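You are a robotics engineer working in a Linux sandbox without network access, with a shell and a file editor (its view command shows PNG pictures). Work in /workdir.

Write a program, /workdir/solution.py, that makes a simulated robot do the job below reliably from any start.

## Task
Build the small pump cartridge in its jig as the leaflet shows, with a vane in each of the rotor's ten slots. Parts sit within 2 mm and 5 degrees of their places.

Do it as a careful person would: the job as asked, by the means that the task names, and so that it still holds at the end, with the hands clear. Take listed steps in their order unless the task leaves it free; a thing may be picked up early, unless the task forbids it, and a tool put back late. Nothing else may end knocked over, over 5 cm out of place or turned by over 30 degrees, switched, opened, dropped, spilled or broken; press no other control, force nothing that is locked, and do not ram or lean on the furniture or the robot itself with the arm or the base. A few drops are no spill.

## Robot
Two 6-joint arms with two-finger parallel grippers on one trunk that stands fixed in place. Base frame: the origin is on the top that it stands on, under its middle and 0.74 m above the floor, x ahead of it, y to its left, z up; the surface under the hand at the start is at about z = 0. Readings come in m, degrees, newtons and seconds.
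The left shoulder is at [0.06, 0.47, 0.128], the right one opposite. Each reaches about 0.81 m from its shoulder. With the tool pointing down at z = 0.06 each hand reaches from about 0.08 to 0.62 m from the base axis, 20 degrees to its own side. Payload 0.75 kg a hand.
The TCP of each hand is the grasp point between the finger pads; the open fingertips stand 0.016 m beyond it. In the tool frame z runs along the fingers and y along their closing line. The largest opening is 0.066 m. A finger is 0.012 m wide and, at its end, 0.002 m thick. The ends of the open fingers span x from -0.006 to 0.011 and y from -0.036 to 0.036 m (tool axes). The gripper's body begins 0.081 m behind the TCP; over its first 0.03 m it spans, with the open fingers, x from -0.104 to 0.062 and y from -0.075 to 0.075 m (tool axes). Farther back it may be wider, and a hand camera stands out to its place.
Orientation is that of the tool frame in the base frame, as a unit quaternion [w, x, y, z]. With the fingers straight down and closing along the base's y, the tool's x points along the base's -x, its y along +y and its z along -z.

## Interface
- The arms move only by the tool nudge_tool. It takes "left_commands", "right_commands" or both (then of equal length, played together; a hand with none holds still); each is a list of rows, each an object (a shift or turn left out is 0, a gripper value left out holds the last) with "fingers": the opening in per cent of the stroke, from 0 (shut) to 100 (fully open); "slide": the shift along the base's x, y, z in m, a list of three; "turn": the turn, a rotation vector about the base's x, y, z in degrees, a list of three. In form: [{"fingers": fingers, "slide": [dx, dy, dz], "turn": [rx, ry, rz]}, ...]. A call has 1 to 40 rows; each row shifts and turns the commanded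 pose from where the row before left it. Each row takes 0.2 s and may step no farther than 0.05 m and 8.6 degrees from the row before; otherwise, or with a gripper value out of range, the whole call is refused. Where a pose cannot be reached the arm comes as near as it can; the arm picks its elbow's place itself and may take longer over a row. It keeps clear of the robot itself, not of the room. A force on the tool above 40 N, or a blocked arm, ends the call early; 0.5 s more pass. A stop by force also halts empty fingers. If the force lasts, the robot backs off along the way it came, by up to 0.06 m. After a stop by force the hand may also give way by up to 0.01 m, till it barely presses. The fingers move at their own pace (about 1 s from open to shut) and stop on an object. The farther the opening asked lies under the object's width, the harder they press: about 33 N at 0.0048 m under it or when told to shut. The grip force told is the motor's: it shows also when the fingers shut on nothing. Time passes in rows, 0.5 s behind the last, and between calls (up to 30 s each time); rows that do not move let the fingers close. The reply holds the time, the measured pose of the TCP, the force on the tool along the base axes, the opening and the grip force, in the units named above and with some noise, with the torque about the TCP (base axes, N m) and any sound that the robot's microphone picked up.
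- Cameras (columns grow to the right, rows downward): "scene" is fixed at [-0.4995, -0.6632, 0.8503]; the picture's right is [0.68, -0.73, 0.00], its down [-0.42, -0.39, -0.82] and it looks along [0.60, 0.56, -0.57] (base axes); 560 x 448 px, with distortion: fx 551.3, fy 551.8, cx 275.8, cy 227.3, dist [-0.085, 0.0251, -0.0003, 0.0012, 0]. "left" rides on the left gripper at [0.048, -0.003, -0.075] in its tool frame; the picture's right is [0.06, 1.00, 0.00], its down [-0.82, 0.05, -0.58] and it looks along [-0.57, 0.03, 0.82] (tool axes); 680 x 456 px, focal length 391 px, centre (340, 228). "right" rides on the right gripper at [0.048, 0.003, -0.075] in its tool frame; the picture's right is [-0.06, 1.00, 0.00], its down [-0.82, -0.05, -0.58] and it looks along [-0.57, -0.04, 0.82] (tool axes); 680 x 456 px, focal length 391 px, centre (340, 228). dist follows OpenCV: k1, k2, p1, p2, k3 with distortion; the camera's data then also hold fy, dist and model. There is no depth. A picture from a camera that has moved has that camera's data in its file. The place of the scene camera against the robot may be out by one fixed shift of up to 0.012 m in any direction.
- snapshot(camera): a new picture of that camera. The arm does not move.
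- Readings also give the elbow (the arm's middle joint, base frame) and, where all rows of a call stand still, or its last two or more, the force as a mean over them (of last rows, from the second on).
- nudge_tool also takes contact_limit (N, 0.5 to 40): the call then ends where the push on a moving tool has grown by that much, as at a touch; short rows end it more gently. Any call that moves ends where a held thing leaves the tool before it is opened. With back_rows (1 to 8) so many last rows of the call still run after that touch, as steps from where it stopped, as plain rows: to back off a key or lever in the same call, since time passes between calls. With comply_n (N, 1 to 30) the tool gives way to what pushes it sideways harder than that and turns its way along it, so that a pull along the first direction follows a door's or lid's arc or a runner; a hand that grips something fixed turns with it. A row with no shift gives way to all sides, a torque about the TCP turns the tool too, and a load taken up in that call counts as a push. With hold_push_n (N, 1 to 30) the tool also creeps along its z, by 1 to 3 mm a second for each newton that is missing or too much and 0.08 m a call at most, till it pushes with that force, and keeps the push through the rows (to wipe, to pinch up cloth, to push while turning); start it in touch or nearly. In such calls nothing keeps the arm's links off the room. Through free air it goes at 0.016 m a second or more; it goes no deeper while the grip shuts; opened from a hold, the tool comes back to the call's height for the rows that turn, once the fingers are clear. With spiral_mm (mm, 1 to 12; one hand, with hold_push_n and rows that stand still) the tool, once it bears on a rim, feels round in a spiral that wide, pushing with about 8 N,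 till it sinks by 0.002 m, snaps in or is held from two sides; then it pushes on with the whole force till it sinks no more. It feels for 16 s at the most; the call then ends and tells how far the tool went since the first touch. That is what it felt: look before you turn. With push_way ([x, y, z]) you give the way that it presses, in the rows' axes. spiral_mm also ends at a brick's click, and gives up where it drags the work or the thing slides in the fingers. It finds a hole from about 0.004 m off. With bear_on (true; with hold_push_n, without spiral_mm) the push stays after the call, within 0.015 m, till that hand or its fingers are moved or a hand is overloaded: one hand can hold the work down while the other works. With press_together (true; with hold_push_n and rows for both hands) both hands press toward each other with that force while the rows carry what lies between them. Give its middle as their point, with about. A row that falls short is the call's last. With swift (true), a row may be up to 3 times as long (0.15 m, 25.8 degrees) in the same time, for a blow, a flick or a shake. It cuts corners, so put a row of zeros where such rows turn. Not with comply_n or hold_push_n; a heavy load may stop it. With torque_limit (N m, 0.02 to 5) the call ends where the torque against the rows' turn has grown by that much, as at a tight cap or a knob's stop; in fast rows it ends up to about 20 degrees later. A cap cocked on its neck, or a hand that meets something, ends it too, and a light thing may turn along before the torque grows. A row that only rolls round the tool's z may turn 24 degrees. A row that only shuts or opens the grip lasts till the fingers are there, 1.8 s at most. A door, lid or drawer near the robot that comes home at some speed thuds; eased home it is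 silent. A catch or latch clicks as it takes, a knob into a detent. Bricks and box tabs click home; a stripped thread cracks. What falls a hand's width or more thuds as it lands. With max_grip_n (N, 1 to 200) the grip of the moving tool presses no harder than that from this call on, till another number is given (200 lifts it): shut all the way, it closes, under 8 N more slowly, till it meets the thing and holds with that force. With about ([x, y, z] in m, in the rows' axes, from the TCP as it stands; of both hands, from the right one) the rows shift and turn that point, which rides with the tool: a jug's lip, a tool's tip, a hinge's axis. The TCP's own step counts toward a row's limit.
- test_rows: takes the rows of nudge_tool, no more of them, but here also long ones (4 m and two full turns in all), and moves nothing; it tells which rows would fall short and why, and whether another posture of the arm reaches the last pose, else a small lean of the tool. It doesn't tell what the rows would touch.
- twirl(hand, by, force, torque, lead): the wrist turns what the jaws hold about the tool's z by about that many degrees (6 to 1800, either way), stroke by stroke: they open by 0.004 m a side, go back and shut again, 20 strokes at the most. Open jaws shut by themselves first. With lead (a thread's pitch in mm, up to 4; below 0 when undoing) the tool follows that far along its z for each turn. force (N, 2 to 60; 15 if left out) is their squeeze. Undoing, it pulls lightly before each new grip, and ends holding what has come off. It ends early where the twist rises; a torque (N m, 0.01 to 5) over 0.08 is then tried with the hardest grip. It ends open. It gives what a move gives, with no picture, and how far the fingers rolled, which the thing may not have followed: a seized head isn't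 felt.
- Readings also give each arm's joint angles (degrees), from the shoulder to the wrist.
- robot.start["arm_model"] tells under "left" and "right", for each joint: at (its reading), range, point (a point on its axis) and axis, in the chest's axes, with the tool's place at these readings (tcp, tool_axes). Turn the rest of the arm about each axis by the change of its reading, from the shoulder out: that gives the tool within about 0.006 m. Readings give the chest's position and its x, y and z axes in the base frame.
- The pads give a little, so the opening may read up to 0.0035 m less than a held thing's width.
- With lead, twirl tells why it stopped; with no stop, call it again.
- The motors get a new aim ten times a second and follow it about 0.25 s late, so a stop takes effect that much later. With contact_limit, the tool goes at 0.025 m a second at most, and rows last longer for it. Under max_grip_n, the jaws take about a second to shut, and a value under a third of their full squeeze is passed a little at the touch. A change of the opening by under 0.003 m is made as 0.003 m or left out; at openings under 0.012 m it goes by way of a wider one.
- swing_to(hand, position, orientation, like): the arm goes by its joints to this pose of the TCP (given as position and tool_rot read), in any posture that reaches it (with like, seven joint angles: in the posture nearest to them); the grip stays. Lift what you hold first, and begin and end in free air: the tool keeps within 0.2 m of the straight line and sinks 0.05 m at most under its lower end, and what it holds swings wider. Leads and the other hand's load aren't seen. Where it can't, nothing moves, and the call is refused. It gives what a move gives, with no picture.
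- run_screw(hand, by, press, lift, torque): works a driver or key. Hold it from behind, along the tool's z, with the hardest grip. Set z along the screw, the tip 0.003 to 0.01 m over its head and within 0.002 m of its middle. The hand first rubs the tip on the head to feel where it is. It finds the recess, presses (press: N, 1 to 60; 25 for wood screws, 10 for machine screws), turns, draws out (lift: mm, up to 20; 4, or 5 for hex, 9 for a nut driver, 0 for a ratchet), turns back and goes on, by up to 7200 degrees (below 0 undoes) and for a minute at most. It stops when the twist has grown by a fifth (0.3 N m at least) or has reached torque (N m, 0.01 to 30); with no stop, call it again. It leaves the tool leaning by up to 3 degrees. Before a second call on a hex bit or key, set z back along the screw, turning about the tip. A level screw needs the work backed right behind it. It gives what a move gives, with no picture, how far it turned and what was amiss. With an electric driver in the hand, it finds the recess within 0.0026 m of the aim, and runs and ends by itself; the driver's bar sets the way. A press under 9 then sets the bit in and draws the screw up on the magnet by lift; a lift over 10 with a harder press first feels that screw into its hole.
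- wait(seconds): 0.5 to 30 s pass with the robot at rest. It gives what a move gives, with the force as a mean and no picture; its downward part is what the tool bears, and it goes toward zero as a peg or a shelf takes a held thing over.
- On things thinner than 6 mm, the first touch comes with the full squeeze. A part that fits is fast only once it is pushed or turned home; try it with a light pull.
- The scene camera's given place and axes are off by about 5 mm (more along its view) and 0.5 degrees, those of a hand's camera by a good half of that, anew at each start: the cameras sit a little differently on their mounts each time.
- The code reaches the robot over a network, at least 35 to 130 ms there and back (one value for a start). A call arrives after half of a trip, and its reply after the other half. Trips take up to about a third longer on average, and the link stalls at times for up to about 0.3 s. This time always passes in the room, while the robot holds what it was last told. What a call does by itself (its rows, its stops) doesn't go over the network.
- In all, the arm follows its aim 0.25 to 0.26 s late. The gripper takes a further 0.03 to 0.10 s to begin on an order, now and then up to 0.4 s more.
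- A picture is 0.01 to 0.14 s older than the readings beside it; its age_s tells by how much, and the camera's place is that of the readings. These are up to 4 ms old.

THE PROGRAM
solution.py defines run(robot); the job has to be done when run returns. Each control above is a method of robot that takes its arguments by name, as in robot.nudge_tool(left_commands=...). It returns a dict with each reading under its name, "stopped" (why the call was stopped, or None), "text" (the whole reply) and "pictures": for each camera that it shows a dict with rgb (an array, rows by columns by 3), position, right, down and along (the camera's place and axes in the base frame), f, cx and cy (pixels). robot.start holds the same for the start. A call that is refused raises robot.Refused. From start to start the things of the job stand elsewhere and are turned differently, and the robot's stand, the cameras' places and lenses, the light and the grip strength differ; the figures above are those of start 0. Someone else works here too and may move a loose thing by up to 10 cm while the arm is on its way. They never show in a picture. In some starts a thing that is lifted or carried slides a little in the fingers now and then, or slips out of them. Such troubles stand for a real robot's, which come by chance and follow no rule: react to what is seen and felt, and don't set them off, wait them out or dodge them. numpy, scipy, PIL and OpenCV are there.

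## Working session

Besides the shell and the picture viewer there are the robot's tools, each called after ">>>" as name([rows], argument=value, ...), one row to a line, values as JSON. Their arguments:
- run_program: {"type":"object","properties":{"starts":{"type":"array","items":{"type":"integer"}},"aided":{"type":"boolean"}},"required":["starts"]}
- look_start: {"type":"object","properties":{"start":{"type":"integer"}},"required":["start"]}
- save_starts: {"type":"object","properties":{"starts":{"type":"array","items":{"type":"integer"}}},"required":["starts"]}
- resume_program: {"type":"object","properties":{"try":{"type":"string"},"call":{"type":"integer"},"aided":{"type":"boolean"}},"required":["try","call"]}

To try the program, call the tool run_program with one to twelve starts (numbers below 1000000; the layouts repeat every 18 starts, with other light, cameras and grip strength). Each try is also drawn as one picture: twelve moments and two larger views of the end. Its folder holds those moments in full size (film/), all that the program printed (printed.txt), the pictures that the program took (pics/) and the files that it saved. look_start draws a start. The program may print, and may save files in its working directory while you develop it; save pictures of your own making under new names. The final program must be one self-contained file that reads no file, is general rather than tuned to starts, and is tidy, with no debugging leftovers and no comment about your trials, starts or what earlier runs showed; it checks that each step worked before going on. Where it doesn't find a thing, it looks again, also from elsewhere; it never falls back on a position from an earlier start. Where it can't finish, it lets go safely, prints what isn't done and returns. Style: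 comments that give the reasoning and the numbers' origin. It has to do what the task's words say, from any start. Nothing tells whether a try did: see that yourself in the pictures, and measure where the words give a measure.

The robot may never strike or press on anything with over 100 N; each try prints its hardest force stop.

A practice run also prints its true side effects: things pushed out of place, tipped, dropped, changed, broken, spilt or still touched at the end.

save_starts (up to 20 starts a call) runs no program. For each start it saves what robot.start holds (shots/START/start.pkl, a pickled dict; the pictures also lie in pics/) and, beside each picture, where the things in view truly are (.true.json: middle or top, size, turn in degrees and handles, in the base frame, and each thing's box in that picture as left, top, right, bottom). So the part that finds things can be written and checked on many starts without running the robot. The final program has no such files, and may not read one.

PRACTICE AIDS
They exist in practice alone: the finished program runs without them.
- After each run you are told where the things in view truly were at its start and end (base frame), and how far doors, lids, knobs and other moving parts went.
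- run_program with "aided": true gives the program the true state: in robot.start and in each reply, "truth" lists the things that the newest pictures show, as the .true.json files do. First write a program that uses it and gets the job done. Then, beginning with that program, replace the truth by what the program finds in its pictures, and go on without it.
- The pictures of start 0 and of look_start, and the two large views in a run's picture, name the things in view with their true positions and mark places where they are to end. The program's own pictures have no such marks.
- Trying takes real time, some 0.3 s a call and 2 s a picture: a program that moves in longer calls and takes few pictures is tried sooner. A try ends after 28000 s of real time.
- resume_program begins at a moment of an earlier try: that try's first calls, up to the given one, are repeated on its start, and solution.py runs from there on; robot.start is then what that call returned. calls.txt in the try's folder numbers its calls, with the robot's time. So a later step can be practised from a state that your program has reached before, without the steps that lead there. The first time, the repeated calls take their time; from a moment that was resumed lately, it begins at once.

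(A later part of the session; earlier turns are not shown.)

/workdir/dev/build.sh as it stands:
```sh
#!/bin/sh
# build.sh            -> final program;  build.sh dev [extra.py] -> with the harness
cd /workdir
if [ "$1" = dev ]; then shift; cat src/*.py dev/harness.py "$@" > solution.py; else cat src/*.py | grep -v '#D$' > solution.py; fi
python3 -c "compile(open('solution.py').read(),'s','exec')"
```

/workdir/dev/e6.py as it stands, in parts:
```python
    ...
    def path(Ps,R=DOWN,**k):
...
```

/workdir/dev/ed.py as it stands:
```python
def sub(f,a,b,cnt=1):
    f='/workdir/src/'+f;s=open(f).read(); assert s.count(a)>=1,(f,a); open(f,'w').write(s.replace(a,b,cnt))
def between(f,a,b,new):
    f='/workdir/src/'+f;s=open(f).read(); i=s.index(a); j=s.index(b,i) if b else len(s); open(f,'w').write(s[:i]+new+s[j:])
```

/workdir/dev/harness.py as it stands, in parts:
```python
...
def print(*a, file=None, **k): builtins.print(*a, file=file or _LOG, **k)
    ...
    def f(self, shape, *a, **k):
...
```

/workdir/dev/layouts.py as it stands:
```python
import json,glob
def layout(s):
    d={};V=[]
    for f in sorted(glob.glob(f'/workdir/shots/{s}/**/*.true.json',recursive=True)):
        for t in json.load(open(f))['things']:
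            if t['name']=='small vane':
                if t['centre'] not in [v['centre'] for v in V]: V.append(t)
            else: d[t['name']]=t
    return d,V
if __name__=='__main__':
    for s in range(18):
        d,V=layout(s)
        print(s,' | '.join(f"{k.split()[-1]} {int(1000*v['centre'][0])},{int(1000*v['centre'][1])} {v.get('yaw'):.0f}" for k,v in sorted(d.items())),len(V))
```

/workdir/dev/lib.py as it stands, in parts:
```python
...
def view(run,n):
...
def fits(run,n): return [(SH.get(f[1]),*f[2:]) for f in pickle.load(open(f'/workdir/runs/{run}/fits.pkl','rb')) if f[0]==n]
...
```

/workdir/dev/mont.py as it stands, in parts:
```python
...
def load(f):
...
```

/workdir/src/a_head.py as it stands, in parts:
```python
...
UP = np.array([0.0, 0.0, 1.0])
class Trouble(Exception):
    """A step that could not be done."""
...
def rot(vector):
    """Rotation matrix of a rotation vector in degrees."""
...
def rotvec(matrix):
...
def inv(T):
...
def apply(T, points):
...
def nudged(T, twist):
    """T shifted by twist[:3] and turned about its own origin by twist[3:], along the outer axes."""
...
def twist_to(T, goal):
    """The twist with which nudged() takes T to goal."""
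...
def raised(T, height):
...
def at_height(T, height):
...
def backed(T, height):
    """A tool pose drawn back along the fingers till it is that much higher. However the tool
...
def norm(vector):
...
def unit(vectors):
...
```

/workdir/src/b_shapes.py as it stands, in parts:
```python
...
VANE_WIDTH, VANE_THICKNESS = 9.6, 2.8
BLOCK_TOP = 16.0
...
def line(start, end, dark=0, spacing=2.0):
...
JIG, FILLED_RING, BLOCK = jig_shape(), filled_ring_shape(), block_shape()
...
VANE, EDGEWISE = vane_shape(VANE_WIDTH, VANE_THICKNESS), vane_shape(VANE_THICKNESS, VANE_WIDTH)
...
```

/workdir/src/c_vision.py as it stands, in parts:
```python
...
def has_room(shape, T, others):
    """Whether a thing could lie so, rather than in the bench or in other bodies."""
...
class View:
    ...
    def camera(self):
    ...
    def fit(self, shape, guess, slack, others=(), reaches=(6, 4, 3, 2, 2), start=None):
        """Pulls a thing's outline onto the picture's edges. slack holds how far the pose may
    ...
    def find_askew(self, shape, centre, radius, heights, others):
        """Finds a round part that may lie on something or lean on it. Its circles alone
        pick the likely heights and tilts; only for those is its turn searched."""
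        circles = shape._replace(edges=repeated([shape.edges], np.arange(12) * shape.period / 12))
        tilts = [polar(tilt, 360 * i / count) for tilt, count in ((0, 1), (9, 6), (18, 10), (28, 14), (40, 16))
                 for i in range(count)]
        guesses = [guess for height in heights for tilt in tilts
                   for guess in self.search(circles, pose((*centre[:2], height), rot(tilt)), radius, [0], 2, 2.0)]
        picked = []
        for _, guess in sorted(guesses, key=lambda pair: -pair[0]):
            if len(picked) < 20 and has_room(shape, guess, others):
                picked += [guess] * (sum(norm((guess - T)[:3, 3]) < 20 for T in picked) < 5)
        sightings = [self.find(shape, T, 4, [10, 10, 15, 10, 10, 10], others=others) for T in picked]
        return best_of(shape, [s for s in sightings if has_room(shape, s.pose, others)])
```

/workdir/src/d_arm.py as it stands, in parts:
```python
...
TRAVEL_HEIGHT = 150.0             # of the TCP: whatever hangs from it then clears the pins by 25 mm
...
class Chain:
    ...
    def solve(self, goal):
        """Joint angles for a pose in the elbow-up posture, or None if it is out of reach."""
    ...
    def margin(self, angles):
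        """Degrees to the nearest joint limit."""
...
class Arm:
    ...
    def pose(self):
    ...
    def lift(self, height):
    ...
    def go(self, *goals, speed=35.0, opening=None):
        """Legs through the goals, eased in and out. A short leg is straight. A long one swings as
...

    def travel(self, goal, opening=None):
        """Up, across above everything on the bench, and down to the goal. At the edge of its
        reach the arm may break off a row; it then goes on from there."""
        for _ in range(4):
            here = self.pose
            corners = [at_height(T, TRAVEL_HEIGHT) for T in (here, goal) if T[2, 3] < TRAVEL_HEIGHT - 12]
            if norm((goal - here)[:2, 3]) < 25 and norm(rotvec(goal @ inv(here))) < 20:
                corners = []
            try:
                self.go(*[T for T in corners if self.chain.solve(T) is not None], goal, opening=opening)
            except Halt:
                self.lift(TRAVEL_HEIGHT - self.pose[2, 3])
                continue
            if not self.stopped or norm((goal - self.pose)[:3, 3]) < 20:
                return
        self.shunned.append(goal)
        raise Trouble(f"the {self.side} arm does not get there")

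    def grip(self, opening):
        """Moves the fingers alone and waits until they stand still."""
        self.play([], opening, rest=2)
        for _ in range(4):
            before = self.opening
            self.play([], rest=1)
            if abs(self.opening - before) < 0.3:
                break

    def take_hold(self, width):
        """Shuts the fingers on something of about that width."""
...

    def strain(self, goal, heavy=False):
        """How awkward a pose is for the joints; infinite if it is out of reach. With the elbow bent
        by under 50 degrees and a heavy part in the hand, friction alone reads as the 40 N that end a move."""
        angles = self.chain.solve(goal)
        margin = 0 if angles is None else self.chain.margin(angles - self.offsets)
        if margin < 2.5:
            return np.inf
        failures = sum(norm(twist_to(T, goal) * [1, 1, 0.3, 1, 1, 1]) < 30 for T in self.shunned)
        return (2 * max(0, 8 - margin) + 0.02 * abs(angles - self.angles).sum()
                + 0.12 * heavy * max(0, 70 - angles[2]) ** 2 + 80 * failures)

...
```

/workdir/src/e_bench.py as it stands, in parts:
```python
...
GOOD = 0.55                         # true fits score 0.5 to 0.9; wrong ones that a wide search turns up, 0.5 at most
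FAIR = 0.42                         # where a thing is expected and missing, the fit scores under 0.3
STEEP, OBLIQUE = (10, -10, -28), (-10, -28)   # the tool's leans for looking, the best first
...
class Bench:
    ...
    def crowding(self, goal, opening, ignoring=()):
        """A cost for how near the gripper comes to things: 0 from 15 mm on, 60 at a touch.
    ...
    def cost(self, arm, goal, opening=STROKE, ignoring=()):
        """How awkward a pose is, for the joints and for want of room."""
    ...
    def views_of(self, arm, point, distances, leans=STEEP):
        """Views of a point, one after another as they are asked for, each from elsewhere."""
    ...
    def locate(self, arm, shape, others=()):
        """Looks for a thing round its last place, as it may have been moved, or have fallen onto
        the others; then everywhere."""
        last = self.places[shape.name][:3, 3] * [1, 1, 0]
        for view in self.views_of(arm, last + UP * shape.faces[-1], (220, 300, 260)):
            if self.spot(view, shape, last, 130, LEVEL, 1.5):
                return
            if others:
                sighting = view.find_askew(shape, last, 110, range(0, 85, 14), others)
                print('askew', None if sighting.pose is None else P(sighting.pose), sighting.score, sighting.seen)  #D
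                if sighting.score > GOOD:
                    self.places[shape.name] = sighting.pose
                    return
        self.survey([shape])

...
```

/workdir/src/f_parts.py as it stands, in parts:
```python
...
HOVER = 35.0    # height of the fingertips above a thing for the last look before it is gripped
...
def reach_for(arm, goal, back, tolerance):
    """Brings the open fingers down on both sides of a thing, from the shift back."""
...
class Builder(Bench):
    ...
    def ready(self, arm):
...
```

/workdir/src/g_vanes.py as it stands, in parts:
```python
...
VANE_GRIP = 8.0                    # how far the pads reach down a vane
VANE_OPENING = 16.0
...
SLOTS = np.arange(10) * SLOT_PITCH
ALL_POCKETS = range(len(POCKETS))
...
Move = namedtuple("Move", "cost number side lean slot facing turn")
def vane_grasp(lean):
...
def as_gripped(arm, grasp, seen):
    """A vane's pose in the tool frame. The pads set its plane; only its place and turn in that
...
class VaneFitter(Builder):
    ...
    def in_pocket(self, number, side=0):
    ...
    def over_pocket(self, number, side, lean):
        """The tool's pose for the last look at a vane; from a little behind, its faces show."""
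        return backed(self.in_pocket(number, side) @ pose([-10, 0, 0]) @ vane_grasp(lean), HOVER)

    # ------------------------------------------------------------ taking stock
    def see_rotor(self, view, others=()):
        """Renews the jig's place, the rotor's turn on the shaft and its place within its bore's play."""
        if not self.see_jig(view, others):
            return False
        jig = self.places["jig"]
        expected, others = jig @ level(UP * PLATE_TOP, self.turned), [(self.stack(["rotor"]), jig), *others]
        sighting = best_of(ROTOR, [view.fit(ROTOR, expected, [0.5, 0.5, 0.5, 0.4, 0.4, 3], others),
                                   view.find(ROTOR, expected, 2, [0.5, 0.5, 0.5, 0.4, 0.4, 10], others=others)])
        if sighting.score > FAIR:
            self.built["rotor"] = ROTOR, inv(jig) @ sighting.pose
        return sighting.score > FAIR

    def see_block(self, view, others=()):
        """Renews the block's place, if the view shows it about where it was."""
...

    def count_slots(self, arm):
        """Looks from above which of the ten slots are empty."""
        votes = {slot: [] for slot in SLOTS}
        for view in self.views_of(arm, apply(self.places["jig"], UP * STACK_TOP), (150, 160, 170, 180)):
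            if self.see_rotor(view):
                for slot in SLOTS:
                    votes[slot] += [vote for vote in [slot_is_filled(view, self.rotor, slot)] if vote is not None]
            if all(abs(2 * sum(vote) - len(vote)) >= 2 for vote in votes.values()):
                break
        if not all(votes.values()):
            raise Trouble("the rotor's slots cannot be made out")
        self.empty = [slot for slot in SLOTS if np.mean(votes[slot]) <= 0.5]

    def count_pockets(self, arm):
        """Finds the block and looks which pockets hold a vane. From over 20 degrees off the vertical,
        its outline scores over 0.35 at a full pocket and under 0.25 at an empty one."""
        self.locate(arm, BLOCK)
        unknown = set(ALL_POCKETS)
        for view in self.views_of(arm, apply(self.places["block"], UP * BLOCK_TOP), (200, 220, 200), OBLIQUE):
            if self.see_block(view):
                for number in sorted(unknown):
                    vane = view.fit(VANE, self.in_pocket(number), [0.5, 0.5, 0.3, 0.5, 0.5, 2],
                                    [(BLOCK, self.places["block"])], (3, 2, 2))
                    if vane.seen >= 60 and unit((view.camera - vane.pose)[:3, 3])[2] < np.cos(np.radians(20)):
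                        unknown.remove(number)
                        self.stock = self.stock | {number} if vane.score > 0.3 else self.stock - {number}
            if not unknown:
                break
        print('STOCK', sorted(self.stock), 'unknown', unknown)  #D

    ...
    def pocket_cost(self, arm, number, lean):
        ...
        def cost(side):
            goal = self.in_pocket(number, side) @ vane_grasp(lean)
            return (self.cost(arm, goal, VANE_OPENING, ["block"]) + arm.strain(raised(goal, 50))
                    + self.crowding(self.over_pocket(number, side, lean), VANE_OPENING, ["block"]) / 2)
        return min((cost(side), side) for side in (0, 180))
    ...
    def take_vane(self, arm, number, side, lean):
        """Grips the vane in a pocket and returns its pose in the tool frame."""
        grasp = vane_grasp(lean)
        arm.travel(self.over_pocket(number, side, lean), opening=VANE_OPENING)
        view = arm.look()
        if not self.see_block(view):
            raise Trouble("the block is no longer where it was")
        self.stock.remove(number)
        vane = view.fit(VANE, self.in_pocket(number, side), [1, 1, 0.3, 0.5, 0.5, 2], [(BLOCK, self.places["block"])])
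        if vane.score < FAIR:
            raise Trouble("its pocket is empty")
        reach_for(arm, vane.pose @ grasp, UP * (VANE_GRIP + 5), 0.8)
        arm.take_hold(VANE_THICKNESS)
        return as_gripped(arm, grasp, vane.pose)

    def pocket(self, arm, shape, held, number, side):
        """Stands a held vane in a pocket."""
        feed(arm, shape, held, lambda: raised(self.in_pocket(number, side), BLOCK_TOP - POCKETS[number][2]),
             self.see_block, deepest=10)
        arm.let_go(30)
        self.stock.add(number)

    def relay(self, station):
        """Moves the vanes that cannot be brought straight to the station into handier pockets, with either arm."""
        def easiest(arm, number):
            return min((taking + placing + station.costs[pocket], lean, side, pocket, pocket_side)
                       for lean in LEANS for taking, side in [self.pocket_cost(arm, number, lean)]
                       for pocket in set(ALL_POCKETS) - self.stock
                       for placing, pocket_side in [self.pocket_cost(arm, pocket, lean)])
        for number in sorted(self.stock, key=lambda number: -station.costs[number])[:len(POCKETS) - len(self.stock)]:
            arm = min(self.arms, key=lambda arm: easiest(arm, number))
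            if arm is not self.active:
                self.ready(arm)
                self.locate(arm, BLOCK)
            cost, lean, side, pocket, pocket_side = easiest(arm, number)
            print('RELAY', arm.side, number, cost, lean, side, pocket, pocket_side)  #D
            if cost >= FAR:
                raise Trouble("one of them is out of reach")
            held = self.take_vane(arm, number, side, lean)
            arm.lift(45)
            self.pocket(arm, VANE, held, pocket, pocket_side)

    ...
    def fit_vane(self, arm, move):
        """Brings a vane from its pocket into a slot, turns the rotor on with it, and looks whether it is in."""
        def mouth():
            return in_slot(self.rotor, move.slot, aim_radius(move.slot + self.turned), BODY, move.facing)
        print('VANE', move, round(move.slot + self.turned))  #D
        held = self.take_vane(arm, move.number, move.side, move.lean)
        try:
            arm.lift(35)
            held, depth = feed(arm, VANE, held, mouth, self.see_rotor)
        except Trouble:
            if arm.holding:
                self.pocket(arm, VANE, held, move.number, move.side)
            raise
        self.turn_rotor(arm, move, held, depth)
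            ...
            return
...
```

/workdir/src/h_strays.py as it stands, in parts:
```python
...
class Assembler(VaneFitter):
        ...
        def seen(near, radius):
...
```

```bash
cd /workdir && grep -n '!!\|^VANE\|^The' runs/030_start74/log.txt | cut -c1-210 | head -60; cat dev/t3.py
```

```text
12:The rotor: it is no longer where it was.
35:The rotor: no arm reaches both it and the jig.
201:VANE Move(cost=np.float64(22.411765914311776), number=3, side=180, lean=-22, slot=np.float64(72.0), facing=180, turn=np.float64(-35.02159431734114)) 89
220:VANE Move(cost=np.float64(18.98072256871594), number=4, side=180, lean=-22, slot=np.float64(108.0), facing=180, turn=np.float64(-36.74413018653803)) 91
239:VANE Move(cost=np.float64(21.349149680951342), number=9, side=180, lean=-15, slot=np.float64(144.0), facing=180, turn=np.float64(-36.354635343018)) 90
258:VANE Move(cost=np.float64(24.29808756326835), number=8, side=180, lean=-8, slot=np.float64(180.0), facing=180, turn=np.float64(-37.38116768294367)) 91
277:VANE Move(cost=np.float64(22.86607434147933), number=2, side=180, lean=-8, slot=np.float64(216.0), facing=180, turn=np.float64(-35.737572143536624)) 90
296:VANE Move(cost=np.float64(24.40119026155302), number=7, side=0, lean=-22, slot=np.float64(252.0), facing=180, turn=np.float64(-35.96855086788048)) 90
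314:VANE Move(cost=np.float64(26.064186261946993), number=6, side=0, lean=-22, slot=np.float64(288.0), facing=180, turn=np.float64(-36.26097160288964)) 450
333:VANE Move(cost=np.float64(31.28137423706181), number=1, side=0, lean=-8, slot=np.float64(324.0), facing=180, turn=np.float64(-37.194956865143496)) 451
337: !! t683.8 left row 5 (row 5: the arm is stretched; short by 0.007 m and 0.0 degrees) {} (300.1 -52.2 161.9)
353:VANE Move(cost=np.float64(45.74890277154379), number=0, side=0, lean=-22, slot=np.float64(0.0), facing=180, turn=np.float64(-37.25900163151141)) 91
354: !! t724.2 left row 31 (row 31: the arm is stretched; short by 0.006 m and 3.0 degrees) {} (281.8 -64.9 153.3)
372:VANE Move(cost=np.float64(51.49156871124441), number=5, side=0, lean=-34, slot=np.float64(36.0), facing=180, turn=np.float64(0.0)) 91
373: !! t785.6 left row 39 (row 39: the arm would meet the robot's body; short by 0.011 m and 0.0 degrees) {} (301.1 -77.5 154.3)
374: !! t786.3 left row 1 (row 1: the arm would meet the robot's body; short by 0.008 m and 1.0 degrees) {} (301.1 -77.5 154.2)
375: !! t787.1 left row 1 (row 1: the arm would meet the robot's body; short by 0.008 m and 1.0 degrees) {} (301.0 -77.5 154.1)
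376: !! t787.9 left row 1 (row 1: the arm would meet the robot's body; short by 0.008 m and 1.0 degrees) {} (301.0 -77.5 154.0)
377:The vanes: the left arm does not get there.
378: !! t790.5 left row 1 (row 1: the arm would meet the robot's body; short by 0.005 m and 1.0 degrees) {} (300.9 -77.8 154.4)
437:VANE Move(cost=np.float64(55.287459623875506), number=5, side=0, lean=-34, slot=np.float64(36.0), facing=180, turn=np.float64(0.0)) 92
438: !! t858.5 left row 14 (row 14: the arm is stretched; short by 0.003 m and 3.0 degrees) {} (353.7 -3.7 155.7)
439: !! t865.3 left row 31 (row 31: the arm would meet the robot's body; short by 0.005 m and 0.0 degrees) {} (298.6 -73.7 104.0)
440: !! t866.1 left row 1 (row 1: the arm would meet the robot's body; short by 0.004 m and 1.0 degrees) {} (298.0 -73.4 102.1)
441: !! t867.0 left row 1 (row 1: the arm would meet the robot's body; short by 0.006 m and 2.0 degrees) {} (297.9 -73.1 101.8)
442:The vanes: the left arm does not get there.
501:VANE Move(cost=np.float64(54.53631040867484), number=5, side=0, lean=-34, slot=np.float64(36.0), facing=180, turn=np.float64(0.0)) 92
502: !! t941.6 left row 21 (row 21: the arm is stretched; short by 0.004 m and 3.0 degrees) {} (337.6 -25.6 158.2)
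503: !! t946.6 left row 22 (row 22: the arm would meet the robot's body; short by 0.017 m and 0.0 degrees) {} (300.8 -77.8 131.1)
504: !! t947.4 left row 1 (row 1: the arm would meet the robot's body; short by 0.003 m and 0.0 degrees) {} (301.2 -78.1 127.2)
505: !! t948.4 left row 2 (row 2: the arm would meet the robot's body; short by 0.007 m and 1.0 degrees) {} (301.2 -78.1 127.0)
506:The vanes: the left arm does not get there.
507: !! t951.0 left row 1 (row 1: the arm would meet the robot's body; short by 0.004 m and 1.0 degrees) {} (301.0 -78.3 126.6)
520: !! t966.4 left stopped in row 6 (left hand): the force on the tool passed its limit at 40 N (the readings are from after the stop); the commanded pose is now the measured one {} (277.4 -13.2 143.7)
521: !! t972.3 left stopped in row 20 (left hand): the force on the tool passed its limit at 40 N (the readings are from after the stop); the commanded pose is now the measured one {} (337.5 11.3 142.1)
522: !! t975.3 left stopped in row 6 (left hand): the force on the tool passed its limit at 40 N (the readings are from after the stop); the commanded pose is now the measured one {} (346.1 16.0 142.2)
523: !! t976.4 left row 3 (row 3: the arm is stretched; short by 0.004 m and 0.0 degrees) {} (346.1 15.3 143.7)
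524: !! t977.9 left stopped in row 5 (left hand): the force on the tool passed its limit at 40 N (the readings are from after the stop); the commanded pose is now the measured one {} (351.0 19.8 140.8)
525: !! t979.1 left row 3 (row 3: the arm is stretched; short by 0.004 m and 0.0 degrees) {} (351.8 18.5 144.2)
526: !! t980.3 left stopped in row 4 (left hand): the force on the tool passed its limit at 40 N (the readings are from after the stop); the commanded pose is now the measured one {} (345.0 26.8 130.5)
527: !! t981.4 left row 3 (row 3: the arm is stretched; short by 0.006 m and 0.0 degrees) {} (346.8 23.6 138.9)
528: !! t983.0 left stopped in row 6 (left hand): the force on the tool passed its limit at 40 N (the readings are from after the stop); the commanded pose is now the measured one {} (347.6 28.2 135.6)
529: !! t984.2 left row 3 (row 3: the arm is stretched; short by 0.005 m and 0.0 degrees) {} (348.1 28.5 136.2)
530: !! t985.8 left stopped in row 6 (left hand): the force on the tool passed its limit at 40 N (the readings are from after the stop); the commanded pose is now the measured one {} (347.5 29.6 134.6)
531: !! t987.2 left row 3 (row 3: joint 5 at its end (1 is at the shoulder); short by 0.005 m and 0.0 degrees) {} (346.8 30.7 135.3)
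532: !! t989.0 left stopped in row 7 (left hand): the force on the tool passed its limit at 40 N (the readings are from after the stop); the commanded pose is now the measured one {} (349.8 32.0 138.0)
533: !! t990.4 left row 4 (row 4: joint 5 at its end (1 is at the shoulder); short by 0.006 m and 0.0 degrees) {} (348.9 33.5 139.9)
578:VANE Move(cost=np.float64(50.14241757351452), number=5, side=0, lean=-34, slot=np.float64(36.0), facing=180, turn=np.float64(0.0)) 92
668:The pump cartridge is built.
from lib import *
from layouts import layout
class R: start=pickle.load(open('/workdir/shots/0/start.pkl','rb'))
JIGS={4:(270,0),10:(220,-50),16:(170,0)}
def bench(s,cls=None):
    d,V=layout(s);b=(cls or Builder)(R);b.active=b.arms[0]
    for k,n in(('jig','outlet plate'),('rotor','slotted rotor'),('ring','small cam ring'),('cover','inlet cover'),('block','vane block')):
        if n in d: b.places[k]=level(np.r_[d[n]['centre'][:2],0]*1000,d[n]['yaw']+(0 if k=='rotor' else 90))
    if s in JIGS: b.places['jig']=level((*JIGS[s],0),0)
    if s==16: b.places['block']=level((79,-150,0),6)
    return b
def desc(b,p):
    pl=b.plan(p)
    if pl.arm is None: return p.shape.name+' NONE'
    G=b.places[p.shape.name]@pl.grasp;H=b.places['jig']@level(UP*p.seat,pl.turn)@pl.grasp
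    q=[pl.arm.chain.solve(at_height(T,150)) for T in(G,H)]
    return '%s %s c%3.0f lean%3.0f el %3.0f %3.0f'%(p.shape.name,pl.arm.side[0],pl.cost,np.degrees(np.arcsin(-G[2,0])),q[0][2],q[1][2])
def one(s):
    b=bench(s);out=[];t=time.time()
    for n,p in PARTS.items():
        out.append(desc(b,p));del b.places[n]
    return '%2d '%s+' | '.join(out)+' %.1fs'%(time.time()-t)
if __name__=='__main__':
  from multiprocessing import Pool
  for l in Pool(6).map(one,range(18)): print(l)
```

```bash
cd /workdir && cat dev/show.py; python3 dev/show.py 2 1.3 0,0,680,456 030_start74:15,16 && sed -n 36,110p runs/030_start74/log.txt | cut -c1-120 | grep -v 'sc 0.[01]'
```

```text
"""show.py cols scale [box] run:n,n,n run:n ... (n with r suffix: raw)"""
from lib import *
cols=int(sys.argv[1]);sc=float(sys.argv[2]);ims=[];box=(0,0,680,456)
for a in sys.argv[3:]:
    if ':' not in a: box=tuple(map(int,a.split(',')));continue
    run,ns=a.split(':')
    for n in ns.split(','):
        raw=n.endswith('r');n=int(n.rstrip('r'));v=view(run,n);F=[] if raw else fits(run,n)
        im=overlay(v,[f[3] if len(f)>3 else f[:2] for f in F],sc,box);cv2.putText(im,str(n),(4,16),0,.55,(255,0,255),2);ims.append(im)
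mont(ims,cols,'/workdir/pics/m1.png')
 v17 find rotor (-99.7 79.5 86.6 y20.7 t13.6) sc 0.54 n295
askew (-99.7 79.5 86.6 y20.7 t13.6) 0.5358843831794462 295
askew (-6.1 41.8 17.2 y6.3 t17.8) 0.12487148331783013 294
askew (45.1 121.5 64.7 y11.2 t8.2) 0.17093341073895427 243
{'mast': '(0.0 0.0 0.0 y0.0 t0.0)', 'jig': '(276.8 149.6 0.3 y-0.6 t0.0)', 'block': '(303.2 -5.6 -4.3 y-2.8 t0.0)', 'cov
PLAN rotor 12.554937404923884 left 378.0 lean 10.000000000000028
 v21 find rotor (147.3 168.1 -0.2 y13.5 t0.6) sc 0.65 n285
at grasp [ 0.13 -0.33  0.07 -0.47 -0.09 -0.17]
 v23 fit rotor (277.1 243.3 109.0 y18.3 t1.5) sc 0.60 n263
held [-0.54 -0.04 -0.2   0.48  0.81  0.69]
 v23 fit jig (277.3 149.9 0.3 y-0.3 t0.1) sc 0.86 n180
 v24 fit rotor (277.2 150.4 81.2 y18.0 t0.4) sc 0.59 n263
held [ 0.06 -0.03 -0.1  -0.1  -0.28  0.17]
```

View /workdir/pics/m1.png

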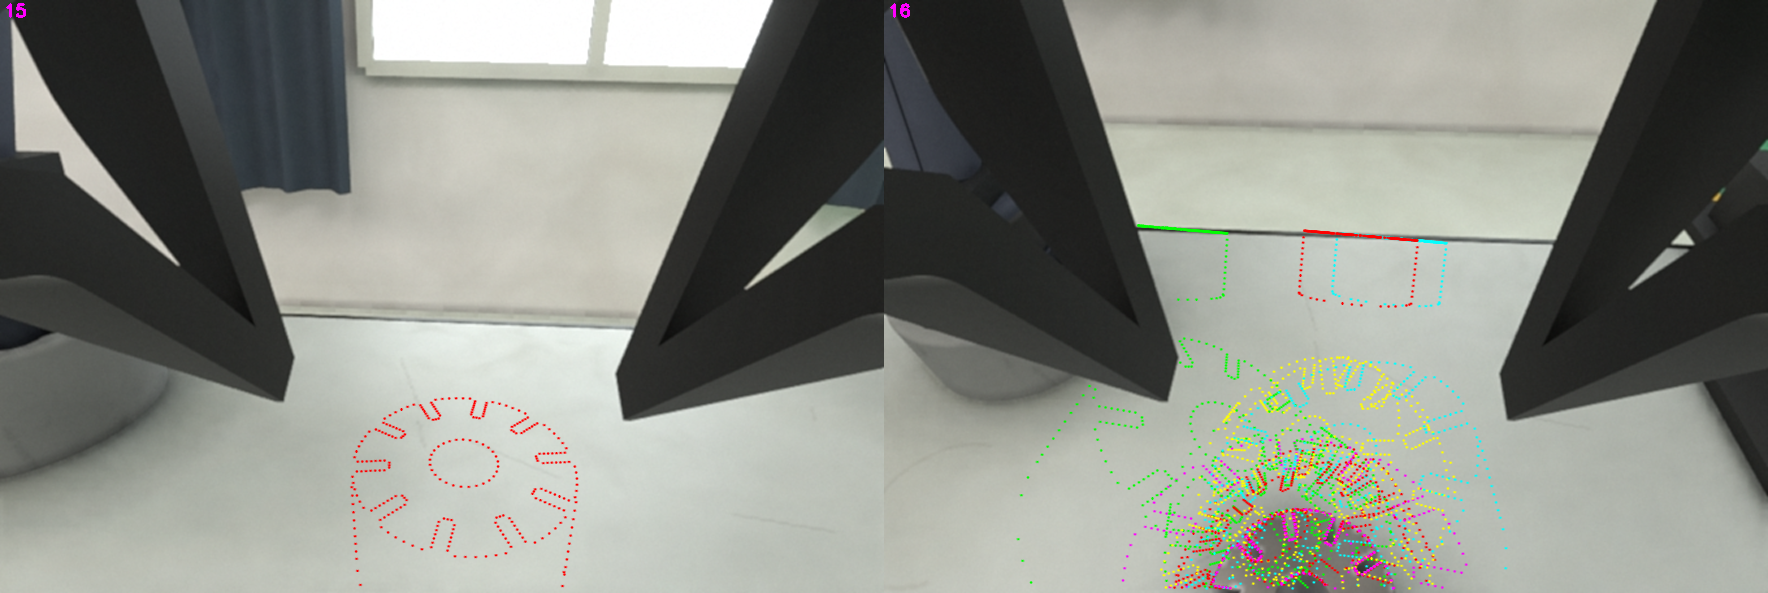

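```bash
cd /workdir && grep -n 'find jig\|fit jig' runs/030_start83/log.txt | cut -c1-120; python3 dev/show.py 3 1.6 170,20,520,300 030_start83:29,30,31,32,33,27
```

```text
4: v10 find jig (250.8 134.0 2.8 y4.3 t5.1) sc 0.88 n429
5: v11 find jig (270.6 155.0 -0.5 y3.8 t0.5) sc 0.82 n365
6: v12 find jig (272.2 161.9 -0.3 y1.8 t0.2) sc 0.87 n308
7: v13 find jig (273.6 157.7 3.9 y1.8 t0.3) sc 0.85 n305
8: v14 find jig (271.4 158.1 3.4 y1.2 t0.6) sc 0.87 n387
15: v18 fit jig (272.6 160.0 3.9 y1.1 t0.2) sc 0.82 n207
33: v20 fit jig (272.2 159.4 3.2 y1.1 t0.6) sc 0.75 n530
35: v21 find jig (292.0 519.9 2.2 y-17.1 t0.5) sc 0.25 n417
42: v24 fit jig (271.1 160.2 3.2 y1.6 t0.2) sc 0.74 n209
45: v25 fit jig (271.4 159.4 3.2 y1.3 t0.1) sc 0.70 n160
60: v26 fit jig (270.3 159.7 3.0 y0.7 t1.3) sc 0.58 n350
62: v27 fit jig (271.7 158.9 2.3 y0.2 t0.0) sc 0.62 n320
75: v28 fit jig (272.0 158.4 1.7 y0.4 t0.1) sc 0.62 n328
89: v29 find jig (269.3 138.0 -1.0 y-1.3 t2.3) sc 0.61 n651
90: v30 find jig (279.7 144.4 1.2 y-0.1 t1.4) sc 0.54 n629
91: v31 find jig (279.9 144.4 1.6 y-0.6 t1.5) sc 0.54 n621
92: v32 find jig (279.4 144.8 1.8 y-2.7 t1.4) sc 0.54 n649
93: v33 find jig (279.9 146.4 1.0 y-3.1 t0.9) sc 0.47 n561
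```

View /workdir/pics/m1.png

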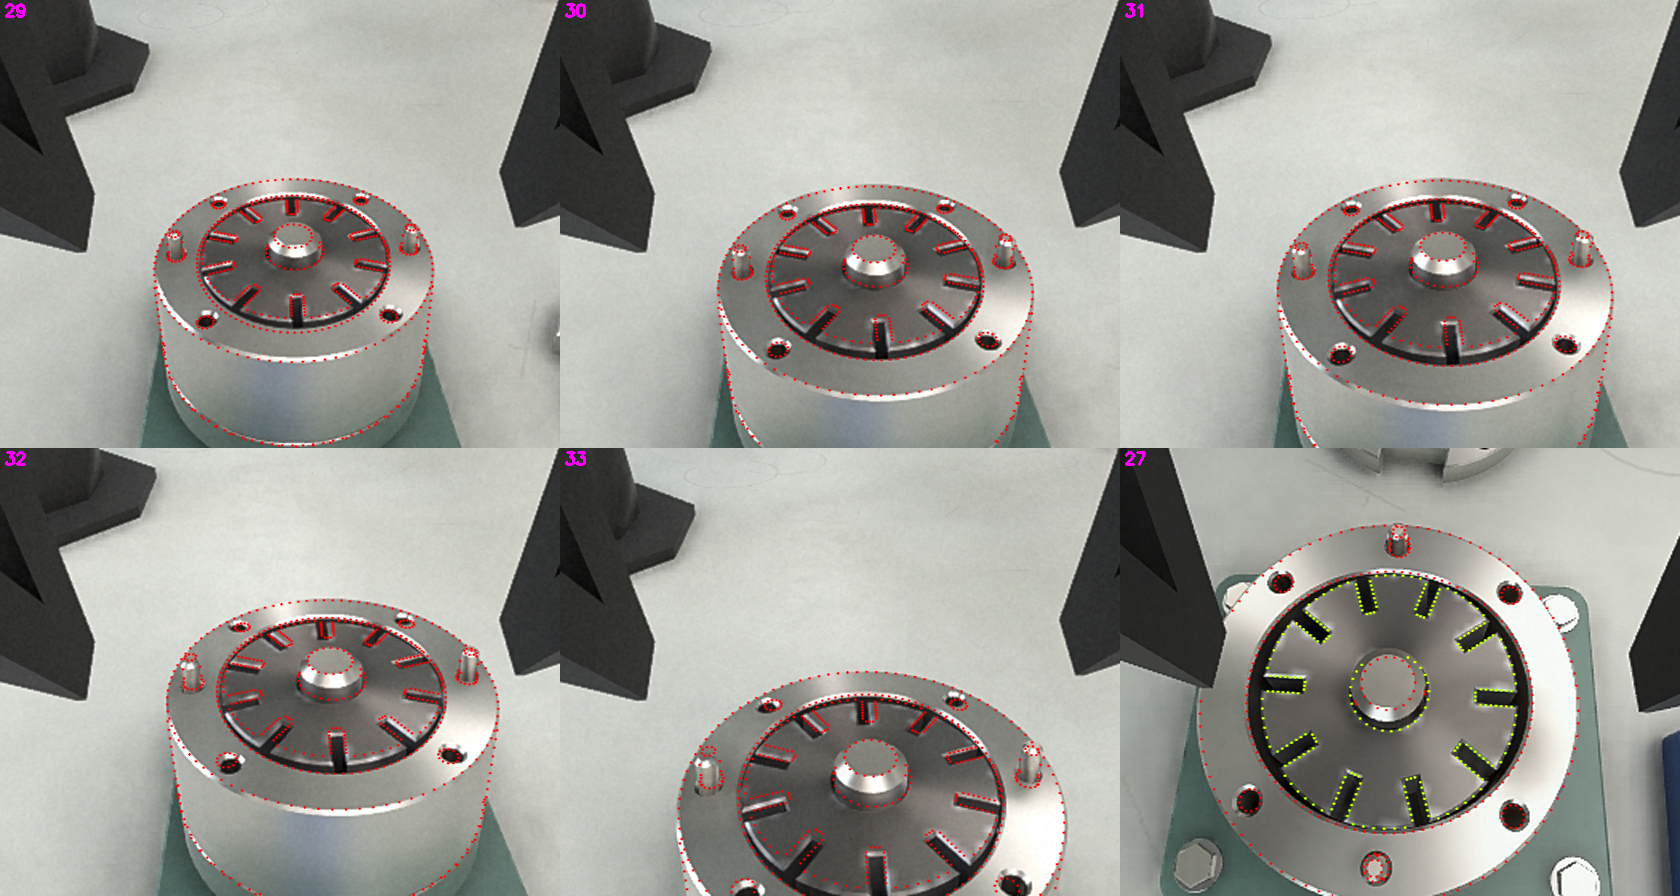

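```bash
cd /workdir && cp -r src old/src_030 && cd dev && cat > /tmp/e.py <<'EOF'
from ed import *
# grazing guesses
sub('c_vision.py','''            if len(picked) < 20 and has_room(shape, guess, others):
''','''            # Seen edge-on, the top would pass for any straight line.
            facing = unit(self.camera[:3, 3] - apply(guess, UP * shape.faces[-1])) @ guess[:3, 2]
            if len(picked) < 20 and facing > 0.35 and has_room(shape, guess, others):
''')
# corners
between('d_arm.py','    def travel(self','    def grip(self','''    def above(self, T):
        """Where to turn from going up to going across; a little lower if the arm cannot rise that far."""
        for height in (TRAVEL_HEIGHT, TRAVEL_HEIGHT - 20, TRAVEL_HEIGHT - 40):
            if height > T[2, 3] + 12 and self.margin(at_height(T, height)) > min(0, self.margin(T)) - 0.5:
                return at_height(T, height)
        return T

    def travel(self, goal, opening=None):
        """Up, across above everything on the bench, and down to the goal. At the edge of its
        reach the arm may break off a row; it then goes on from there."""
        for _ in range(4 * (self.chain.solve(goal) is not None)):
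            here = self.pose
            corners = [corner for T in (here, goal) for corner in [self.above(T)] if corner is not T]
            if norm((goal - here)[:2, 3]) < 25 and norm(rotvec(goal @ inv(here))) < 20:
                corners = []
            try:
                self.go(*corners, goal, opening=opening)
            except Halt:
                self.lift((self.above(self.pose) - self.pose)[2, 3])
                continue
            if not self.stopped or norm((goal - self.pose)[:3, 3]) < 20:
                return
        self.shunned.append(goal)
        raise Trouble(f"the {self.side} arm does not get there")

''')
sub('d_arm.py','''    def strain(self, goal, heavy=False):
''','''    def margin(self, goal):
        angles = self.chain.solve(goal)
        return -np.inf if angles is None else self.chain.margin(angles - self.offsets)

    def strain(self, goal, heavy=False):
''')
sub('e_bench.py','''            if sighting.score > GOOD:
                records''','''            if sighting.score > FAIR:
                records''')
sub('g_vanes.py','''        return backed(self.in_pocket(number, side) @ pose([-10, 0, 0]) @ vane_grasp(lean), HOVER)
''','''        return raised(backed(self.in_pocket(number, side) @ pose([-10, 0, 0]) @ vane_grasp(lean), HOVER - 15), 15)
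''')
sub('g_vanes.py','''        votes = {slot: [] for slot in SLOTS}
''','''        self.ready(arm)
        votes = {slot: [] for slot in SLOTS}
''')
sub('g_vanes.py','''                    + self.crowding(self.over_pocket(number, side, lean), VANE_OPENING, ["block"]) / 2)''',
'''                    + self.cost(arm, self.over_pocket(number, side, lean), VANE_OPENING, ["block"]) / 2)''')
sub('g_vanes.py','''    def count_slots(self, arm):''','''    def see_vane(self, view, number, side=0):
        """The vane in a pocket. It has play there, and may lean towards either face by 5 degrees."""
        return max((view.fit(VANE, self.in_pocket(number, side) @ pose(axes=rot([lean, 0, 0])),
                             [0.7, 0.7, 0.3, 0.5, 0.5, 2], [(BLOCK, self.places["block"])], (4, 3, 2, 2))
                    for lean in (0, -4, 4)), key=lambda s: s.score)

    def count_slots(self, arm):''')
sub('g_vanes.py','''                    vane = view.fit(VANE, self.in_pocket(number), [0.5, 0.5, 0.3, 0.5, 0.5, 2],
                                    [(BLOCK, self.places["block"])], (3, 2, 2))
''','''                    vane = self.see_vane(view, number)
''')
between('g_vanes.py','        vane = view.fit(VANE, self.in_pocket(number, side), [1, 1','    def pocket(self','''        vane, pocket = self.see_vane(view, number, side), self.in_pocket(number, side)
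        if vane.score < FAIR:
            raise Trouble("its pocket is empty")
        standing = nudged(pocket, twist_to(pocket, vane.pose) * [1, 1, 1, 0, 0, 1])   # as the pads will set it up
        reach_for(arm, standing @ grasp, UP * (VANE_GRIP + 5), 0.8)
        arm.take_hold(VANE_THICKNESS)
        return as_gripped(arm, grasp, standing)

''')
sub('g_vanes.py','''            arm.lift(35)
''','''            arm.lift(45)
''')
EOF
python3 /tmp/e.py && cat > t15.py <<'EOF'
"""see_vane on saved views: scores at full and empty pockets"""
from lib import *
import re,os
def one(run):
    F=pickle.load(open(f'/workdir/runs/{run}/fits.pkl','rb'));out=[]
    log=open(f'/workdir/runs/{run}/log.txt').read().split('\n')
    gone=set();pend=None;seen=set()
    for l in log:
        m=re.match(r'VANE Move.*number=(\d+)',l)
        if m: pend=int(m[1])
        if l.startswith('at grasp') and pend is not None: gone.add(pend);pend=None
        m=re.match(r' v(\d+) find block .* sc (\S+)',l)
        if m and float(m[2])>.55 and int(m[1]) not in seen:
            n=int(m[1]);seen.add(n);v=view(run,n);B=[f for f in F if f[0]==n and f[1]=='block'][-1][2]
            class S(VaneFitter):
                def __init__(s): s.places={'block':B}
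            s=S()
            for k in range(10):
                if v.opening<60 and k!=pend: continue
                a=s.see_vane(v,k);o=v.fit(VANE,s.in_pocket(k),[.5,.5,.3,.5,.5,2],[(BLOCK,B)],(3,2,2))
                if a.seen>=60 and unit((v.camera-a.pose)[:3,3])[2]<np.cos(np.radians(20)):
                    out.append((run,n,k,v.opening<60,k not in gone,a.score,o.score,twist_to(np.eye(4),inv(s.in_pocket(k))@a.pose)[3]))
    return out
from multiprocessing import Pool
runs=[os.path.basename(d) for p in sys.argv[1:] for d in sorted(glob.glob(f'/workdir/runs/{p}_start*'))]
R=sum(Pool(2).map(one,runs,1),[])
for close in(0,1):
  for full in(0,1):
    r=[x for x in R if x[3]==close and x[4]==full]
    if r:
        print('close',close,'full',full,len(r),'new',np.percentile([x[5] for x in r],[0,2,50,98,100]),'old',np.percentile([x[6] for x in r],[0,2,50,98,100]),'leaning',sum(abs(x[7])>2 for x in r))
        for x in sorted(r,key=lambda x:x[5]*(1 if full else -1))[:5]: print('   ',x[:3],np.round(x[5:],2))
EOF
time python3 t15.py 030
```

```text
Traceback (most recent call last):
  File "/tmp/e.py", line 1, in <module>
    from ed import *
ModuleNotFoundError: No module named 'ed'
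python3.13: can't open file '/workdir/dev/t15.py': [Errno 2] No such file or directory

real	0m0.013s
user	0m0.009s
sys	0m0.004s
```

```bash
cd /workdir/dev && export PYTHONPATH=/workdir/dev && python3 /tmp/e.py && cat > t15.py <<'EOF'
"""see_vane on saved views: scores at full and empty pockets"""
from lib import *
import re,os
def one(run):
    F=pickle.load(open(f'/workdir/runs/{run}/fits.pkl','rb'));out=[]
    log=open(f'/workdir/runs/{run}/log.txt').read().split('\n')
    gone=set();pend=None;seen=set()
    for l in log:
        m=re.match(r'VANE Move.*number=(\d+)',l)
        if m: pend=int(m[1])
        if l.startswith('at grasp') and pend is not None: gone.add(pend);pend=None
        m=re.match(r' v(\d+) find block .* sc (\S+)',l)
        if m and float(m[2])>.55 and int(m[1]) not in seen:
            n=int(m[1]);seen.add(n);v=view(run,n);B=[f for f in F if f[0]==n and f[1]=='block'][-1][2]
            class S(VaneFitter):
                def __init__(s): s.places={'block':B}
            s=S()
            for k in range(10):
                if v.opening<60 and k!=pend: continue
                a=s.see_vane(v,k);o=v.fit(VANE,s.in_pocket(k),[.5,.5,.3,.5,.5,2],[(BLOCK,B)],(3,2,2))
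                if a.seen>=60 and unit((v.camera-a.pose)[:3,3])[2]<np.cos(np.radians(20)):
                    out.append((run,n,k,v.opening<60,k not in gone,a.score,o.score,twist_to(np.eye(4),inv(s.in_pocket(k))@a.pose)[3]))
    return out
from multiprocessing import Pool
runs=[os.path.basename(d) for p in sys.argv[1:] for d in sorted(glob.glob(f'/workdir/runs/{p}_start*'))]
R=sum(Pool(2).map(one,runs,1),[])
for close in(0,1):
  for full in(0,1):
    r=[x for x in R if x[3]==close and x[4]==full]
    if r:
        print('close',close,'full',full,len(r),'new',np.percentile([x[5] for x in r],[0,2,50,98,100]),'old',np.percentile([x[6] for x in r],[0,2,50,98,100]),'leaning',sum(abs(x[7])>2 for x in r))
        for x in sorted(r,key=lambda x:x[5]*(1 if full else -1))[:5]: print('   ',x[:3],np.round(x[5:],2))
EOF
time python3 t15.py 030
```

```text
Traceback (most recent call last):
  File "/workdir/dev/t15.py", line 2, in <module>
    from lib import *
  File "/workdir/dev/lib.py", line 3, in <module>
    for _f in sorted(glob.glob('/workdir/src/[a-y]_*.py')): exec(compile(open(_f).read(),_f,'exec'))
                                                            ~~~~^^^^^^^^^^^^^^^^^^^^^^^^^^^^^^^^^^^^
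  File "/workdir/src/a_head.py", line 10, in <module>
    import cv2
ModuleNotFoundError: No module named 'cv2'

real	0m0.030s
user	0m0.025s
sys	0m0.004s
```

```bash
cd /workdir/dev && time python3 t15.py 030
```

```text
multiprocessing.pool.RemoteTraceback: 
"""
Traceback (most recent call last):
  File "/workdir/dev/t15.py", line 19, in one
    if v.opening<60 and k!=pend: continue
       ^^^^^^^^^
AttributeError: 'View' object has no attribute 'opening'
"""

The above exception was the direct cause of the following exception:

Traceback (most recent call last):
  File "/workdir/dev/t15.py", line 26, in <module>
    R=sum(Pool(2).map(one,runs,1),[])
          ~~~~~~~~~~~^^^^^^^^^^^^
AttributeError: 'View' object has no attribute 'opening'

real	0m0.519s
user	0m0.607s
sys	0m0.094s
```

```bash
cd /workdir/dev && sed -i "s/v\.opening/v.d['opening']/g" t15.py && time python3 t15.py 030
```

```text
close 0 full 0 760 new [-0.09 -0.05  0.05  0.32  0.37] old [-0.1  -0.07  0.04  0.19  0.24] leaning 545
    ('030_start79', 164, 7) [ 0.37  0.14 -0.36]
    ('030_start79', 156, 7) [ 0.36  0.17 -3.97]
    ('030_start79', 79, 7) [ 0.35  0.14 -3.89]
    ('030_start79', 76, 7) [ 0.35  0.15 -3.88]
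    ('030_start79', 124, 7) [ 0.35  0.18 -3.97]
close 0 full 1 381 new [0.38 0.44 0.61 0.79 0.83] old [0.21 0.31 0.6  0.79 0.82] leaning 58
    ('030_start74', 65, 5) [0.38 0.37 0.01]
    ('030_start74', 35, 5) [0.42 0.41 0.02]
    ('030_start74', 70, 5) [0.42 0.44 0.08]
    ('030_start74', 36, 0) [0.42 0.43 0.1 ]
    ('030_start74', 73, 5) [0.43 0.43 0.05]
close 1 full 1 69 new [0.54 0.6  0.7  0.78 0.79] old [0.24 0.56 0.7  0.78 0.78] leaning 1
    ('030_start40', 67, 3) [0.54 0.53 0.16]
    ('030_start40', 43, 6) [ 0.6   0.61 -0.06]
    ('030_start55', 43, 0) [ 0.6   0.6  -0.34]
    ('030_start74', 87, 5) [0.61 0.61 0.2 ]
    ('030_start79', 43, 9) [0.61 0.61 0.04]
real	0m21.800s
user	0m29.258s
sys	0m0.253s
```

```bash
cd /workdir/dev && cat > e.py <<'EOF'
from ed import *
between('g_vanes.py','    def count_pockets(self','        print(\'STOCK\'','''    def count_pockets(self, arm):
        """Finds the block and looks which pockets hold a vane. From over 20 degrees off the vertical,
        a full pocket scores 0.38 at the least and an empty one at the most; in doubt, the count stays."""
        self.locate(arm, BLOCK)
        unknown = set(ALL_POCKETS)
        for view in self.views_of(arm, apply(self.places["block"], UP * BLOCK_TOP), (200, 220, 200), OBLIQUE):
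            if self.see_block(view):
                for number in sorted(unknown):
                    vane = self.see_vane(view, number)
                    oblique = unit((view.camera - vane.pose)[:3, 3])[2] < np.cos(np.radians(20))
                    if oblique and vane.seen >= 60 and not 0.3 < vane.score < FAIR:
                        unknown.remove(number)
                        self.stock = self.stock | {number} if vane.score > 0.3 else self.stock - {number}
            if not unknown:
                break
''')
EOF
python3 e.py && time python3 t5.py "[0,1]" 2 7 11
```

```text
RELAY right 0 31.537576851315457 0 0 7 0
2 [0. 0.] [l -90 -1] 8:22/-22 9:22/-22 7:22/-22 6:23/-15 4:24/-15 3:24/-15 2:24/-8 1:25/-8 5:48/-28 Rr0 >7 [l -90 -1] 7:22/-22/-90/0 15s
2 [3. 7.] [l -90 -1] 7:22/-22 8:22/-22 9:22/-22 6:23/-22 3:24/-15 2:24/-15 1:25/-8 4:26/0 5:33/-22 0:36/-15/-90/0 9s
7 [0. 0.] [r -100 1] 7:38/-34/-90/26 8:32/-34 6:32/-34 5:33/-34 4:34/-34 3:34/-34 2:35/-41 1:36/-41 0:36/-41 9:56/-22/-100/0 8s
7 [3. 7.] [r -100 1] 8:42/-41/-90/26 7:35/-41 3:35/-41 2:35/-41 6:36/-41 4:36/-41 1:36/-41 5:36/-41 0:36/-41 9:51/-28/-100/0 9s
11 [0. 0.] [l -90 -1] 9:25/-8 7:26/0 8:26/0 6:28/0 3:28/-22 4:28/0 2:28/-22 1:30/-15 0:60/0 Rr5 >7 [l -90 -1] 7:27/0/-90/0 13s
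11 [3. 7.] [l -90 -1] 9:25/-8 8:26/-8 7:26/0 6:27/0 4:27/0 3:28/-22 2:28/-22 1:31/-15 5:44/-8 0:50/0/-90/0 8s
real	0m32.254s
user	0m58.555s
sys	0m0.068s
```

```bash
cd /workdir && sh dev/build.sh dev dev/x7.py
```

```text
(no output)
```

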